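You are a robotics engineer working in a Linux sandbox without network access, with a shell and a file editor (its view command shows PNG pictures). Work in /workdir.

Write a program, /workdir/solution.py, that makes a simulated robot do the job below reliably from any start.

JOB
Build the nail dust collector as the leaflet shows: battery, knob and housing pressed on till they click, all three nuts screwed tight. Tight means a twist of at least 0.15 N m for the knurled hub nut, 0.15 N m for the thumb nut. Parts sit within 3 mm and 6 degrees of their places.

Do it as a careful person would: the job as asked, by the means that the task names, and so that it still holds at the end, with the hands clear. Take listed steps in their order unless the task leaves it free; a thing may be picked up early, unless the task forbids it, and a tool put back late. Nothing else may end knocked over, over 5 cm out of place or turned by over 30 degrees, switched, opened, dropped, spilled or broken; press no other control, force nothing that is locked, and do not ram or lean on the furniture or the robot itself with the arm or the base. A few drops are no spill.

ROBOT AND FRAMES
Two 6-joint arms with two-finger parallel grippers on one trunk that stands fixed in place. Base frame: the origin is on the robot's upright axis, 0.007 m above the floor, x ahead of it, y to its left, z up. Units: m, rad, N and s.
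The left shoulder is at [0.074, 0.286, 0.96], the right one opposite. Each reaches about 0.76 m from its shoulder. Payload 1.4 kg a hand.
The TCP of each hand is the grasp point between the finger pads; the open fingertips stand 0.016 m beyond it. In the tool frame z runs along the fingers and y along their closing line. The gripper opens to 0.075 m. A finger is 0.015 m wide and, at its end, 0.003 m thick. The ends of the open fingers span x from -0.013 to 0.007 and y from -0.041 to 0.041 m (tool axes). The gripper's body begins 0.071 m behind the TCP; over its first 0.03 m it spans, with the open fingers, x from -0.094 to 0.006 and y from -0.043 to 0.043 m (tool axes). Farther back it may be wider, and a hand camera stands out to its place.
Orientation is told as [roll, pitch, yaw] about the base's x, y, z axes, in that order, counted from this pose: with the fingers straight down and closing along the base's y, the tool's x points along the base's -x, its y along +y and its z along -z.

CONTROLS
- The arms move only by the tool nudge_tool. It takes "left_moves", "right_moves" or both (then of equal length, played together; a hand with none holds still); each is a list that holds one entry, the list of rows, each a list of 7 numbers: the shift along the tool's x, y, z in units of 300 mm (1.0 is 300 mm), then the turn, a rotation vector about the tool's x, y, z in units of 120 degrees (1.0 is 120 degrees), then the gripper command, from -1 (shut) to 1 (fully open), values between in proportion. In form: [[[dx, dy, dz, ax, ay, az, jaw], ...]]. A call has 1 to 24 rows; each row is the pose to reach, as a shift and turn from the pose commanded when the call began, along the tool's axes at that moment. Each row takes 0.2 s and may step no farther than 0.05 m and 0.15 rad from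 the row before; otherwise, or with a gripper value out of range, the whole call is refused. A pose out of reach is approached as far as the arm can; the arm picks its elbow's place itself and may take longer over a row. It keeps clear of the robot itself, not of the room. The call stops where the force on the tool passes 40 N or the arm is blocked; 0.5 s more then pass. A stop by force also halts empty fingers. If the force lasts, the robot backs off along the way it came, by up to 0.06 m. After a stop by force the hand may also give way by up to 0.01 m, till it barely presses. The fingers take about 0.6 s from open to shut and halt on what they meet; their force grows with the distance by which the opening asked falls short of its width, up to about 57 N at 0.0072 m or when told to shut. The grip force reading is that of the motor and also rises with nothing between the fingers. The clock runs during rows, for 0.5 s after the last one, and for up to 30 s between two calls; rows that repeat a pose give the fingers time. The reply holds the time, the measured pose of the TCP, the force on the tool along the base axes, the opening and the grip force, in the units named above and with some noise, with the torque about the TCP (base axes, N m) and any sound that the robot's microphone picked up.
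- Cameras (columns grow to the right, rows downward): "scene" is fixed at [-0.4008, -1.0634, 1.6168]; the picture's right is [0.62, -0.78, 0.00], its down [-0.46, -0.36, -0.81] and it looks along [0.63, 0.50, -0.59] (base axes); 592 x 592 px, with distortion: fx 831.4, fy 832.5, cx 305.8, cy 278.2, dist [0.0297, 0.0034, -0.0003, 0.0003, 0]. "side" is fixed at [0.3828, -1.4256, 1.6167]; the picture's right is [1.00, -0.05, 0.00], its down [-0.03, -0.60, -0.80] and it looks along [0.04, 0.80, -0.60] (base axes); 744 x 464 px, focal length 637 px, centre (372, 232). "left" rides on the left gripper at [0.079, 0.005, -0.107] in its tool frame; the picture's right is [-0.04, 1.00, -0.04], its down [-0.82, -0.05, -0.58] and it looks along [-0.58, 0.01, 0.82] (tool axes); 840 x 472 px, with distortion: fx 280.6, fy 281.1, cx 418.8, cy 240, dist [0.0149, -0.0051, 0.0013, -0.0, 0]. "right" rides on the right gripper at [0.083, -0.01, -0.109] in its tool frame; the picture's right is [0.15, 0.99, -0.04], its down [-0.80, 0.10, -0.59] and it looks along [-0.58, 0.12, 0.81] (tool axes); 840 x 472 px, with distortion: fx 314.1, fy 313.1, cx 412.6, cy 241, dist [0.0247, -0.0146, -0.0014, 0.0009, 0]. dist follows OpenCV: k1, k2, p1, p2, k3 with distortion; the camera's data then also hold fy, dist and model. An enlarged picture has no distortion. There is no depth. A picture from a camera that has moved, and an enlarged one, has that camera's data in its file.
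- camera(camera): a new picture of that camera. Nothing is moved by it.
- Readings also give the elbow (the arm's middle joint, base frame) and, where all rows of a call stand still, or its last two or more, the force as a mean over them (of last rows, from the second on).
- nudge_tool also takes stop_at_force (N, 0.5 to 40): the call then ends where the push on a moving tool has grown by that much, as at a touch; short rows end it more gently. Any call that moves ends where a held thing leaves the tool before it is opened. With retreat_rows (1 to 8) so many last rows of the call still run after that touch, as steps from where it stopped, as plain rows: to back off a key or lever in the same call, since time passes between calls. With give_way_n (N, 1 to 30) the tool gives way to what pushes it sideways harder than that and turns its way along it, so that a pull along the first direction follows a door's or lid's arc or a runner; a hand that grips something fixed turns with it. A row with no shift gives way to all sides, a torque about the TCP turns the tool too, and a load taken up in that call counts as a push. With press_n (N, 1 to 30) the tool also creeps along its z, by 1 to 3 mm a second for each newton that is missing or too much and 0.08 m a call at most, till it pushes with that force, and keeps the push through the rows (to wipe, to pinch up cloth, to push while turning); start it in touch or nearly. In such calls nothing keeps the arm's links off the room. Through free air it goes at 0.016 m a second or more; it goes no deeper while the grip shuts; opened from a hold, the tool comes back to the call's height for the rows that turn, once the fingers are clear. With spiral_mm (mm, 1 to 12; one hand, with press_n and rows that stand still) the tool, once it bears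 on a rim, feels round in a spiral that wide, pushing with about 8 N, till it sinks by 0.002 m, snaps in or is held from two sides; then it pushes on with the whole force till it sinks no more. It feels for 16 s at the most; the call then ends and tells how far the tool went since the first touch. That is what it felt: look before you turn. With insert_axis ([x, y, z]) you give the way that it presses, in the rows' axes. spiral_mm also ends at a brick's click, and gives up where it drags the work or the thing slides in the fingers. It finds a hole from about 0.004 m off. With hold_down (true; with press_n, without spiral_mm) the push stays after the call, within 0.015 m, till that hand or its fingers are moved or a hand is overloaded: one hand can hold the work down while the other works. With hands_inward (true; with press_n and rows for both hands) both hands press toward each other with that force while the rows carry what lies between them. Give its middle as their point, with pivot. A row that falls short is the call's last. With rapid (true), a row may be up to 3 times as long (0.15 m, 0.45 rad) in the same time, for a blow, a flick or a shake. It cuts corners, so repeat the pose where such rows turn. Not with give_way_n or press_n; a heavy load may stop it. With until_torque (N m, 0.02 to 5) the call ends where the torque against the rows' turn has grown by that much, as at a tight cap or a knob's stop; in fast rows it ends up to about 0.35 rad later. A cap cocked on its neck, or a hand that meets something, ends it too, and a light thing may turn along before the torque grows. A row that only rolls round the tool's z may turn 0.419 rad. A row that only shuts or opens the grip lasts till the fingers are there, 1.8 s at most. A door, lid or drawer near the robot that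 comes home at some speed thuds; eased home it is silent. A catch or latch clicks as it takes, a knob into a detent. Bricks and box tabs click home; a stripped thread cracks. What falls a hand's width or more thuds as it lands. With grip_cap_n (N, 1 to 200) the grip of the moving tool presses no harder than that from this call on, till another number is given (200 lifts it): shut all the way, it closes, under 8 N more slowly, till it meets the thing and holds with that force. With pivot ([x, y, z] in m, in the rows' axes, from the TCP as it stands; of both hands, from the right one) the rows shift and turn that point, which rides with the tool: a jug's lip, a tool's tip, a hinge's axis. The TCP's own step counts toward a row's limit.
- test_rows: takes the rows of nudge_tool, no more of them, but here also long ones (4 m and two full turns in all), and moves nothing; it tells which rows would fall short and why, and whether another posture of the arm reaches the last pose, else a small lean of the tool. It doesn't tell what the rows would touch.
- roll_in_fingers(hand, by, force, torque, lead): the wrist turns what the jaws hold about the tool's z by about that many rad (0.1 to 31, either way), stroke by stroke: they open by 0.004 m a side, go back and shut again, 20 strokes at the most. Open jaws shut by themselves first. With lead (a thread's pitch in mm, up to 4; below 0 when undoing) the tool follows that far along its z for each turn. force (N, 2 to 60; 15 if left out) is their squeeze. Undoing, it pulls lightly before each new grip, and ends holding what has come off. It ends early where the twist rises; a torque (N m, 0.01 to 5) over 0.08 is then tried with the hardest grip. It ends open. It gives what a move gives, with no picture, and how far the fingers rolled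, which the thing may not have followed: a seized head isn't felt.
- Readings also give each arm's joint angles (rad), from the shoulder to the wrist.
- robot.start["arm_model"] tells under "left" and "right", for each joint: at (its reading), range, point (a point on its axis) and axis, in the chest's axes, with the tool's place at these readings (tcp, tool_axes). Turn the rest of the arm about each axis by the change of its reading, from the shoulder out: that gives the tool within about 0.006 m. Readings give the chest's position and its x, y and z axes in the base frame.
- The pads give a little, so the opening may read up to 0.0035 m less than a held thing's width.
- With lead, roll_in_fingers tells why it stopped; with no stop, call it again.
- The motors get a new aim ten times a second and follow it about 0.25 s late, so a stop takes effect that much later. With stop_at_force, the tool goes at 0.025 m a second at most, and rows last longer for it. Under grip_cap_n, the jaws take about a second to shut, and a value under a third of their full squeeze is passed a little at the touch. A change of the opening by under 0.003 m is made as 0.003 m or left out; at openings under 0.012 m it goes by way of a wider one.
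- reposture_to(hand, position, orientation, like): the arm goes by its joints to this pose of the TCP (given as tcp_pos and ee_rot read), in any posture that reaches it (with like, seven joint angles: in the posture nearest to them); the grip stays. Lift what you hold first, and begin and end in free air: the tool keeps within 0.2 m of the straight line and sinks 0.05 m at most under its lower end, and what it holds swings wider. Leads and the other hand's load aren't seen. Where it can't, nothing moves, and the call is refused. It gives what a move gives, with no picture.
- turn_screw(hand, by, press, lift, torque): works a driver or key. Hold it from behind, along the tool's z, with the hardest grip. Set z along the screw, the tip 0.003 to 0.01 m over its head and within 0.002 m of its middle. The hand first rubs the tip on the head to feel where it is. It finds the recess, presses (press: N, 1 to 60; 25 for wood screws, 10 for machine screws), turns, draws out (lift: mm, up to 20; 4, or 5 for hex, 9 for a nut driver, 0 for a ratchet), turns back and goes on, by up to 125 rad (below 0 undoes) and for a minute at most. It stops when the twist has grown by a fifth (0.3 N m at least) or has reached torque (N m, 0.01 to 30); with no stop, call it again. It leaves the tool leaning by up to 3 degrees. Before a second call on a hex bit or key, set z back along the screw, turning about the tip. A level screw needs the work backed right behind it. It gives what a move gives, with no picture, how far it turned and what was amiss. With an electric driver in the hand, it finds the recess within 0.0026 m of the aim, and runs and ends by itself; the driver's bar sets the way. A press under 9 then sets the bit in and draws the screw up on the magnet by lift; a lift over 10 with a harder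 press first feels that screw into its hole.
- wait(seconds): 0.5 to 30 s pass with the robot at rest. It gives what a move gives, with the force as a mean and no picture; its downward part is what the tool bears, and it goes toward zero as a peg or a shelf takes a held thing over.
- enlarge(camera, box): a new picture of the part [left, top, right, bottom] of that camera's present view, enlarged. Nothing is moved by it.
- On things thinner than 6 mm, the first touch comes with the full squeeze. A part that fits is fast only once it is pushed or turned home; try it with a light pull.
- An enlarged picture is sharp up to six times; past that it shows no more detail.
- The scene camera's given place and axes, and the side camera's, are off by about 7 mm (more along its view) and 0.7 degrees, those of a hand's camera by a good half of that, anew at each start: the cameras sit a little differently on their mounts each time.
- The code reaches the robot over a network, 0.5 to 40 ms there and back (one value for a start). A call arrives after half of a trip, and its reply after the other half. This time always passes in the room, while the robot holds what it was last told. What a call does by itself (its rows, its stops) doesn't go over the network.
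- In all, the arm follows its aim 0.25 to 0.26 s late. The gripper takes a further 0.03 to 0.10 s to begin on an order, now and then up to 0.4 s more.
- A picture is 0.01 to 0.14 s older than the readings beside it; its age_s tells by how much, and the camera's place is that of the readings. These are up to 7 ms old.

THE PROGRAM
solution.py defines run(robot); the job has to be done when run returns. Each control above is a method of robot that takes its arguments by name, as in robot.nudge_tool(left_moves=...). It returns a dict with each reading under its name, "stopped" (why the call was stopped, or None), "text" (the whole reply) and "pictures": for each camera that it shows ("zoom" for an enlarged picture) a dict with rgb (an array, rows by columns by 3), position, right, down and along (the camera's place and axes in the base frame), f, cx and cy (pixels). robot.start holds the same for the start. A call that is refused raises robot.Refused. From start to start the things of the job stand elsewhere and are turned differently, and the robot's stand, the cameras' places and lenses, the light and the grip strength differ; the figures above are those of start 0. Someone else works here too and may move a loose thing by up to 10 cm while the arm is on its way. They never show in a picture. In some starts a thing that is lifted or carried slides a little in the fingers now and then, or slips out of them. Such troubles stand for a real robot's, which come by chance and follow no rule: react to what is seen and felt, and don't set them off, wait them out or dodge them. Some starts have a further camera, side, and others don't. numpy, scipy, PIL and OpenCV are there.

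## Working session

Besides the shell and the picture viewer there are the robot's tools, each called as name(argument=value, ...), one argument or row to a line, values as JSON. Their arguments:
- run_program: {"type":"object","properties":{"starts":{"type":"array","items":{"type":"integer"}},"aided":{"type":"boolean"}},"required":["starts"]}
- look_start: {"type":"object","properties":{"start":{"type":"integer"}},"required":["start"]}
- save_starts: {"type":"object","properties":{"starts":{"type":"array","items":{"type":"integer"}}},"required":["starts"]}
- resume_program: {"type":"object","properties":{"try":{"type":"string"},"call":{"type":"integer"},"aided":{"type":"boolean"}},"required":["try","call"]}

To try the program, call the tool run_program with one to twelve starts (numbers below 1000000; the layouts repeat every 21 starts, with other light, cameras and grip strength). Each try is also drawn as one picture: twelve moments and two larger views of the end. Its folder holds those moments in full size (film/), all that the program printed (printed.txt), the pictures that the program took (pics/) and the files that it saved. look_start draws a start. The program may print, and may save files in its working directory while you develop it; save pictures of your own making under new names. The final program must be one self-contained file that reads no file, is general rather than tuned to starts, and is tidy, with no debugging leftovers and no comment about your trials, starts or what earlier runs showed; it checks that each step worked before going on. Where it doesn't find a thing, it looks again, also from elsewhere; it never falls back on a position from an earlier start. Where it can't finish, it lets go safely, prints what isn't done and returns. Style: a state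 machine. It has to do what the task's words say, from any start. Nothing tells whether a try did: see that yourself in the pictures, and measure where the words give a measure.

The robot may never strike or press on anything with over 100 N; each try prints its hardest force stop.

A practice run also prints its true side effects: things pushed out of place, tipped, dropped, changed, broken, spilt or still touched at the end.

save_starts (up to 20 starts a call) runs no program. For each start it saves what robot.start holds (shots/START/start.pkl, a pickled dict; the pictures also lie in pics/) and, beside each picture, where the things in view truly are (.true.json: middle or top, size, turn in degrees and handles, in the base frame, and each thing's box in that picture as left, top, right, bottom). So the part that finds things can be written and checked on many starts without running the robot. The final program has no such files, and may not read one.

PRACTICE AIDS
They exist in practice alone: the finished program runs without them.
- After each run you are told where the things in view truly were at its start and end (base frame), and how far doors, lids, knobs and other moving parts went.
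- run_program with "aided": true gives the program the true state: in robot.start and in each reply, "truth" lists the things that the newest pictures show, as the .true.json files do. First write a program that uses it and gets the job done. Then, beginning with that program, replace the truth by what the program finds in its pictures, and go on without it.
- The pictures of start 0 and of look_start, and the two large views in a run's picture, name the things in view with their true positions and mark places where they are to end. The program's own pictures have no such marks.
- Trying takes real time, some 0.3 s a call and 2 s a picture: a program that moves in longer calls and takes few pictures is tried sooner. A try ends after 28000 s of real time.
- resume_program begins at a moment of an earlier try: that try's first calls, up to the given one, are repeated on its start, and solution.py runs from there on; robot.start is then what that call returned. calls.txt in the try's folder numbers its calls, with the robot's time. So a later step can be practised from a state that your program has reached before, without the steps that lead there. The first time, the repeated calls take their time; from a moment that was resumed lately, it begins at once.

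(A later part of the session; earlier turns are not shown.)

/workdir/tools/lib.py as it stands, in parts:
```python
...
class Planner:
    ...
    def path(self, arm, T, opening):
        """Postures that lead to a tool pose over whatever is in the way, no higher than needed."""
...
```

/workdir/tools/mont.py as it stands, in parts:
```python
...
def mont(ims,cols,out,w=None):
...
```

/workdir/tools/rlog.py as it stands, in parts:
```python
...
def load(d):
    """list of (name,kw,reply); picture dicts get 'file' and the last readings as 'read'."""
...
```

```bash
cd /workdir && cat tools/emu.py tools/tscan.py tools/show.py tools/rlog.py tools/truth.py tools/ed.py; ls runs | tail -40; du -sh runs shots; ls /tmp/*.pkl /tmp/map*.png | head -50
```

```text
import sys; sys.path.insert(0,'/workdir/tools')
from lib import *; import rlog,glob
TRUE = {'collector chassis': CHASSIS, 'fan housing': HOUSING, 'pleated filter': FILTER, 'top grille': GRILLE, 'fan motor': MOTOR, 'impeller': IMPELLER, 'battery pack': BATTERY, 'speed knob': KNOB, 'fan damper': DAMPER, 'knurled hub nut': HUB_NUT, 'thumb nut': THUMB_NUT}
def rgb(p): return cv2.imread(p['file'])[...,::-1].copy()
class Emu:
    def __init__(s,start):
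        s.L=L=rlog.load(glob.glob(f'/workdir/runs/01[34]_start{start}')[0]); s.start=L[0][2]
        for p in s.start['pictures'].values(): p['rgb']=rgb(p)
        P=[p for _,_,r in L[1:] for p in r['pictures'].values()]
        s.sets=[]
        for p in P:
            b=L[p['i']][1]['box']
            if b[:2]==[0,0] and b[2]==s.start['pictures'][p['cam']]['rgb'].shape[1]: s.sets.append([p])
            elif len(s.sets[-1])<10: s.sets[-1].append(p)
        s.sets=s.sets[:7+len(s.start['pictures'])-2]; s.count=0; s.cur={}
        T={}
        for _,_,r in L[:87]:
            for t in r.get('truth') or []:
                if not any(u['name']==t['name'] and norm(np.array(u['centre'])-t['centre'])<.005 for u in T.values()): T[len(T)]=t
        s.truth=list(T.values())
    def goto(s,w,k):
        p=s.sets[k][0]; s.cur[p['cam']]=s.sets[k]
        [a.read(p['read']) for a in w.arms if a.side==p['cam']]
        return {c.name:c for c in w.fixed+[a.camera for a in w.arms]}[p['cam']]
    def enlarge(s,camera,box):
        s.count+=1; S=s.cur[camera]; p=dict(S[0]); im=rgb(p); H,W=im.shape[:2]; z=W/(box[2]-box[0])
        if z>1:
            p.update(f=p['f']*z,cx=(p['cx']-box[0])*z,cy=(p['cy']-box[1])*z); out=None
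            for t in S:
                k=p['f']/t['f']; M=np.array([[k,0,p['cx']-.5-k*(t['cx']-.5)],[0,k,p['cy']-.5-k*(t['cy']-.5)]])
                if M[0,2]>W or M[1,2]>H or M[0,2]+k*W<0 or M[1,2]+k*H<0: continue
                i=rgb(t); a=cv2.warpAffine(i,M,(W,H),borderMode=cv2.BORDER_REPLICATE); m=cv2.warpAffine(np.ones(i.shape[:2],np.uint8),M,(W,H),flags=cv2.INTER_NEAREST)>0
                if out is None: out=a
                out[m]=a[m]
            im=out
        p['rgb']=im; return {'pictures':{'zoom':p}}
import sys,time; sys.path.insert(0,'/workdir/tools')
from emu import *; import pickle
np.set_printoptions(precision=0,suppress=True,linewidth=220)
_ex=Scout.examine; LOG=[]
def ex(s,camera,thing,place):
    C=camera.T; ok=_ex(s,camera,thing,place); f=s.fit
    t=min([t for t in e.truth if TRUE.get(t['name']) is thing.kind],key=lambda t:norm(t['centre']-place),default=dict(centre=place,yaw=0,tilt=0))
    LOG.append(dict(st=st,k=ks[cams.index(camera)],name=thing.name,pre=s.score,score=f.score if f else 0,share=f.share if f else 0,ok=ok,d=norm(t['centre']-place),T=f and f.T,place=apply(inv(C),place),scale=w.belief.scale,
      dyaw=f and wrap(heading((C@f.T)[:3,0])/DEG-t['yaw'],360/thing.kind.turns),tilt=f and lean(C@f.T)/DEG,tt=t['tilt']))
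    return ok
Scout.examine=ex
for st in map(int,sys.argv[2:]):
    e=Emu(st); w=World(e); sc=Scout(w); t0=time.time(); n=[]
    for ks in ((0,2),(4,1)):
        ks=ks+tuple(range(7,len(e.sets))); cams=[e.goto(w,k) for k in ks]
        if not n: [w.find_fingers(a) for a in w.arms]
        if not n or n[-1]<16: V=sc.scan(cams); n.append(sum(t.known for t in w.things))
    ks=(6,3)+ks[2:]; cams=[e.goto(w,k) for k in ks]; V=sc.scan(cams); sc.map_table(V); b,t_,o=sc.votes(V)
    im=(np.dstack([b,t_,o*.4])/2.5*255).clip(0,255).astype(np.uint8); px=lambda P:((np.array(P)[:,:2]-sc.GROUND[0,0,:2])/sc.CELL)[:,::-1].astype(np.int32)
    for B in w.boards: cv2.polylines(im,[px(apply(B.T,B.shape.corners[:4]))],True,(255,255,255),1)
    d,nn=w.brink; cv2.polylines(im,[px([nn*d+nn[::-1]*(1,-1)*s for s in (-1,1)])],False,(0,255,255),1); cv2.putText(im,str(st),(5,390),0,1,(255,255,255),2); cv2.imwrite(f'/tmp/map{st}.png',im)
    BE=[]
    for t in e.truth:
        if 'board' in t['name']:
            B=min(w.boards,key=lambda B:norm(B.T[:3,3]-t['centre'])); th=min([x for x in w.things if x.known and x.scaled and x.kind.count==1],key=lambda x:norm(x.middle-t['centre'])); u=[u for u in e.truth if TRUE.get(u['name']) is th.kind][0]
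            BE.append(np.r_[((B.T[:3,3]-t['centre'])-(th.middle-u['centre']))[:2]*1e3,wrap(heading(B.T[:3,0])/DEG-t['yaw'],90),(B.half*2-t['size'][0])*1e3])
    w.robot=w.left.robot=w.right.robot=None; [c.whole.__dict__.update(rgb=None) for c in cams]; pickle.dump((w,e.truth),open(f'/tmp/world{st}.pkl','wb'))
    bad=[]; E=[]
    for th in w.things:
        if not th.known: bad.append('MISS '+th.name); continue
        if not th.scaled: continue
        t=min([t for t in e.truth if TRUE.get(t['name']) is th.kind],key=lambda t:norm(t['centre']-th.middle)); d=th.middle-t['centre']; E.append(d)
        ti=lean(th.T)/DEG; dy=wrap(heading(th.T[:3,0])/DEG-t['yaw'],360/th.kind.turns)
        if norm(d)>.025 or abs(ti-t['tilt'])>10 or (not th.kind.small and abs(dy)>5): bad.append(f'{th.name} {d*1e3} tilt {ti:.0f}/{t["tilt"]} yaw {dy:.0f}')
    ch=[t for t in e.truth if 'chassis' in t['name']][0]
    print(st,n,'pics',e.count,'%.0fs'%(time.time()-t0),'scale %.3f'%(w.belief.scale/ch['size'][0]*.2),np.median(E,0)*1e3,*BE,bad,flush=True)
pickle.dump(LOG,open(f'/tmp/scan{sys.argv[1]}.pkl','wb'))
"""show.py run cols width pic... ; pic numbers are the p-numbers of my.txt; suffix r = raw"""
import sys; sys.path.insert(0,'/workdir/tools')
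from lib import *; import rlog,pickle,os; from mont import mont
def pics(d):
    L=rlog.load(d); return [None]+[p for _,_,r in L[1:] for p in r['pictures'].values()]
def fits(d):
    F=[];f=open(f'/workdir/runs/{d}/fits.pkl','rb')
    while 1:
        try:F.append(pickle.load(f))
        except Exception:return F
def view(p,gain=1.):
    p=dict(p); p['rgb']=cv2.imread(p['file'])[...,::-1]; return View(p,gain)
KIND={k.name:k for k in KIT}
def overlay(im,v,shape,sc,T,col,others=()):
    for u in Outline(v,shape,sc,T,others,500 if shape.extent>.03 else 70).uv: cv2.circle(im,tuple((u*16).astype(int).tolist()),14,col,-1,cv2.LINE_AA,4)
if __name__=='__main__':
    if os.path.exists('/tmp/m.png'): os.remove('/tmp/m.png')
    d=sys.argv[1]; P=pics(d); F=fits(d); ims=[]
    for a in sys.argv[4:]:
        if '_' in a: d=a; P=pics(d); F=fits(d); continue
        n=int(a.rstrip('r')); v=view(P[n]); im=cv2.imread(P[n]['file'])
        for k,name,sc,T,score,ok,*_ in F:
            if k==n and a[-1]!='r': overlay(im,v,KIND[name].shape,sc,T,(0,255,255) if ok else (0,0,255))
        cv2.putText(im,a,(5,25),0,.8,(0,0,255),2); ims.append(im)
    mont(ims,int(sys.argv[2]),'/tmp/m.png',int(sys.argv[3]))
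import pickle,glob,cv2,numpy as np,os
def load(d):
    """list of (name,kw,reply); picture dicts get 'file' and the last readings as 'read'."""
    if not os.path.isdir(d): d='/workdir/runs/'+d
    L=[];f=open(d+'/log.pkl','rb')
    while 1:
        try:L.append(pickle.load(f))
        except Exception:break
    files=[x for x in sorted(glob.glob(d+'/pics/*.png'),key=lambda x:int(os.path.basename(x).split('_')[0]))]
    first=[x for x in files if os.path.basename(x).startswith('000_')]; files=[x for x in files if x not in first]
    n=sum(len(r['pictures']) for _,_,r in L[1:])
    files=files[max(0,len(files)-n):]
    k=0;last=L[0][2]
    for i,(n,kw,r) in enumerate(L):
        if 'time' in r: last=r
        for c,p in r['pictures'].items():
            if i==0: p['file']=d+f'/pics/000_{c}.png'; p['cam']=c
            else: p['file']=files[k] if k<len(files) else None;k+=1; p['cam']=kw.get('camera',c)
            p['read']=last; p['i']=i
    return L
def pic(L,i): return list(L[i][2]['pictures'].values())[0]
def byname(d):
    D={}
    for l in open('/workdir/runs/'+d+('/my.txt' if os.path.exists('/workdir/runs/'+d+'/my.txt') else '/printed.txt')):
        w=l.split('[')[0].split()
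        if w and w[0].isdigit(): D.setdefault(' '.join(w[1:]) if '[' in l else w[1],[]).append(int(w[0]))
    return D
import json,glob
def things(s):
    T={}
    for f in glob.glob(f'/workdir/shots/{s}/pics/*.true.json'):
        for t in json.load(open(f))['things']:
            T[(t['name'],tuple(t['centre']))]=t
    return list(T.values())
def sub(f,a,b,n=1):
    s=open(f).read(); assert a in s,(f,a); open(f,'w').write(s.replace(a,b) if n==0 else s.replace(a,b,n))
def between(f,a,b,new):
    s=open(f).read(); i=s.index(a); j=s.index(b,i) if b else len(s); open(f,'w').write(s[:i]+new+s[j:])
004_start0
008_start12
008_start16
008_start19
008_start2
011_start25
011_start29
011_start33
011_start34
011_start40
011_start46
011_start54
012_start33
012_start40
012_start54
012_start75
012_start82
012_start96
013_start105
013_start106
013_start107
013_start108
013_start109
013_start110
013_start111
013_start112
013_start113
013_start118
013_start122
014_start114
014_start115
014_start116
014_start117
014_start119
014_start120
014_start121
014_start123
014_start124
014_start125
1.6G	runs
165M	shots
/tmp/cal.pkl
/tmp/cal2.pkl
/tmp/map105.png
/tmp/map106.png
/tmp/map107.png
/tmp/map108.png
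/tmp/map109.png
/tmp/map110.png
/tmp/map111.png
/tmp/map112.png
/tmp/map113.png
/tmp/map114.png
/tmp/map115.png
/tmp/map116.png
/tmp/map117.png
/tmp/map118.png
/tmp/map119.png
/tmp/map120.png
/tmp/map121.png
/tmp/map122.png
/tmp/map123.png
/tmp/map124.png
/tmp/map125.png
/tmp/scana.pkl
/tmp/scanb.pkl
/tmp/world105.pkl
/tmp/world106.pkl
/tmp/world107.pkl
/tmp/world108.pkl
/tmp/world109.pkl
/tmp/world110.pkl
/tmp/world111.pkl
/tmp/world112.pkl
/tmp/world113.pkl
/tmp/world114.pkl
/tmp/world115.pkl
/tmp/world116.pkl
/tmp/world117.pkl
/tmp/world118.pkl
/tmp/world119.pkl
/tmp/world120.pkl
/tmp/world121.pkl
/tmp/world122.pkl
/tmp/world123.pkl
/tmp/world124.pkl
/tmp/world125.pkl
```

```bash
cd /workdir && cat tools/mont.py tools/sscan.py; rm -f /tmp/m.png; python -c "
import sys; sys.path.insert(0,'tools')
import cv2; from mont import mont
mont([cv2.imread(f'/tmp/map{s}.png') for s in range(105,126)],4,'/tmp/m.png',1600)
import pickle
for f in 'ab':
    for r in pickle.load(open(f'/tmp/scan{f}.pkl','rb')):
        if r['name']=='leaflet' or (r['st'] in (109,111) and r['ok']): print(r['st'],r['k'],r['name'],round(r['score'],2),round(r['share'],2),r['ok'],round(r['scale'],3), round(r['d']*1e3))
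"
```

```text
import sys,cv2,numpy as np
def mont(ims,cols,out,w=None):
    ims=[cv2.imread(i) if isinstance(i,str) else i for i in ims]
    if w: ims=[cv2.resize(i,(w,int(i.shape[0]*w/i.shape[1])),interpolation=cv2.INTER_AREA if w<i.shape[1] else cv2.INTER_CUBIC) for i in ims]
    W=max(i.shape[1] for i in ims)
    rows=[]
    for k in range(0,len(ims),cols):
        L=ims[k:k+cols]; H=max(i.shape[0] for i in L)
        R=np.zeros((H,W*cols,3),np.uint8)
        for j,i in enumerate(L): R[:i.shape[0],j*W:j*W+i.shape[1]]=i
        rows.append(R)
    cv2.imwrite(out,np.vstack(rows))
if __name__=='__main__':
    mont(sys.argv[4:],int(sys.argv[2]),sys.argv[1],int(sys.argv[3]) or None)
import sys; sys.path.insert(0,'/workdir/tools')
from emu import *; import pickle,os; from mont import mont; from show import overlay,KIND
L=sum([pickle.load(open(f'/tmp/scan{x}.pkl','rb')) for x in 'ab'],[])
if os.path.exists('/tmp/m.png'): os.remove('/tmp/m.png')
if len(sys.argv)==1:
  for k in KIT:
    A=[l for l in L if l['name']==k.name]; T=[l for l in A if l['d']<.06 and l['share']>.6]; F=[l for l in A if l['d']>=.06]
    q=lambda X,key:np.percentile([l[key] for l in X],[0,10,50,90,100]).round(2).tolist() if X else ''
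    print(k.name,len(T),'pre',q(T,'pre'),'fit',q(T,'score'),'| false',len(F),q(F,'pre')[2:],q(F,'score')[2:])
else:
    ims=[]
    for l in [l for l in L if eval(sys.argv[1],{},l)][:int(sys.argv[2])]:
        e=Emu(l['st']); w=World(e); c=e.goto(w,l['k']); sh=KIND[l['name']].shape; v=w.snap(c,apply(c.T,l['place'])[None],1.3*sh.extent+.01)
        u=v.project(l['place']); r=1.4*sh.extent*v.f/l['place'][2]; S=int(sys.argv[4]); z=S/2/r
        M=np.array([[z,0,S/2-z*u[0]],[0,z,S/2-z*u[1]]]); im=cv2.warpAffine(v.rgb,M,(S,S))[...,::-1].astype(np.uint8).copy(); v.f*=z; v.centre=z*(v.centre-u)+S/2; v.size=np.array([S,S])
        if l['T'] is not None: overlay(im,v,sh,l['scale'],l['T'],(0,255,255) if l['ok'] else (0,0,255))
        cv2.putText(im,'%d.%d %s %.2f'%(l['st'],l['k'],l['name'][:5],l['score']),(2,14),0,.5,(255,255,255),1); ims.append(im)
    mont(ims,int(sys.argv[3]),'/tmp/m.png')
105 2 leaflet 0.51 0.79 False 0.962 0
105 7 leaflet 0.91 1.0 True 0.96 0
106 8 leaflet 0.56 0.98 True 0.952 0
107 2 leaflet 0.34 0.83 False 0.953 0
107 7 leaflet 0.64 0.54 False 0.953 0
107 8 leaflet 0.97 0.67 True 0.951 0
108 0 leaflet 0.57 0.69 True 0.953 0
109 2 impeller 0.66 0.75 True 0.969 61
109 0 grille 0.86 0.89 True 0.936 34
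109 2 filter 0.83 0.8 True 0.931 45
109 2 motor 0.87 0.88 True 0.935 40
109 0 chassis 0.79 0.79 True 0.933 34
109 7 leaflet 0.65 1.0 True 0.95 0
109 7 housing 0.88 0.81 True 0.961 50
109 2 battery 0.78 0.73 True 0.962 21
109 8 knob 0.83 0.97 True 0.962 19
109 0 hub nut 0.69 0.74 True 0.962 19
109 2 damper 0.79 1.0 True 0.962 24
109 2 damper 0.82 1.0 True 0.962 24
109 2 damper 0.82 1.0 True 0.962 25
109 7 damper 0.59 1.0 True 0.962 244
109 0 thumb nut 0.88 1.0 True 0.962 25
109 0 thumb nut 0.84 1.0 True 0.962 24
110 0 leaflet 0.85 0.72 True 0.955 0
111 2 impeller 0.69 0.73 True 0.987 58
111 0 grille 0.64 0.89 True 0.949 19
111 0 filter 0.84 0.8 True 0.94 23
111 0 motor 0.78 0.86 True 0.939 7
111 0 chassis 0.66 0.84 True 0.934 12
111 2 leaflet 0.54 0.86 True 0.979 0
111 7 housing 0.85 0.83 True 0.982 31
111 8 battery 0.78 0.83 True 0.981 44
111 0 knob 0.54 0.89 True 0.982 55
111 0 hub nut 0.78 1.0 True 0.982 51
111 2 damper 0.93 1.0 True 0.982 47
111 7 damper 0.93 1.0 True 0.982 63
111 7 damper 0.93 1.0 True 0.982 71
111 7 damper 0.94 1.0 True 0.982 56
111 0 thumb nut 0.61 1.0 True 0.981 48
111 2 thumb nut 0.9 1.0 True 0.982 45
112 7 leaflet 0.9 0.6 False 0.93 0
112 8 leaflet 0.96 0.96 True 0.926 0
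113 0 leaflet 0.47 0.79 False 1.015 0
113 2 leaflet 0.85 0.55 False 1.015 0
113 8 leaflet 0.43 1.0 False 1.015 0
113 7 leaflet 0.97 0.76 True 1.012 0
114 0 leaflet 0.48 0.77 False 0.928 0
114 8 leaflet 0.59 0.74 True 0.932 0
115 2 leaflet 0.59 0.47 False 0.948 0
115 0 leaflet 0.89 0.94 True 0.946 0
116 0 leaflet 0.58 0.82 True 0.998 0
117 0 leaflet 0.39 0.94 False 0.992 0
117 2 leaflet 0.53 0.64 True 0.987 0
118 8 leaflet 0.95 0.95 True 1.024 0
119 2 leaflet 0.5 0.96 False 1.008 0
119 8 leaflet 0.61 1.0 True 1.021 0
120 2 leaflet 0.61 0.68 True 0.949 0
121 7 leaflet 0.97 0.73 True 0.985 0
122 7 leaflet 0.43 0.8 False 0.954 0
122 8 leaflet 0.86 0.9 True 0.959 0
123 2 leaflet 0.49 0.57 False 0.962 0
123 7 leaflet 0.97 0.99 True 0.96 0
124 8 leaflet 0.88 1.0 True 0.943 0
125 7 leaflet 0.87 1.0 True 1.006 0
```

View /tmp/m.png

```text
read_image /tmp/m.png failed: ret.returncode=1, ret.stderr=b'convert: the picture is 6400x5118 pixels; each side may be at most 4096\n'
```

```bash
cd /workdir; rm -f /tmp/m.png; python -c "
import sys; sys.path.insert(0,'tools')
import cv2; from mont import mont
mont([cv2.imread(f'/tmp/map{s}.png') for s in range(105,126)],4,'/tmp/m.png',400)"
```

```text
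(no output)
```

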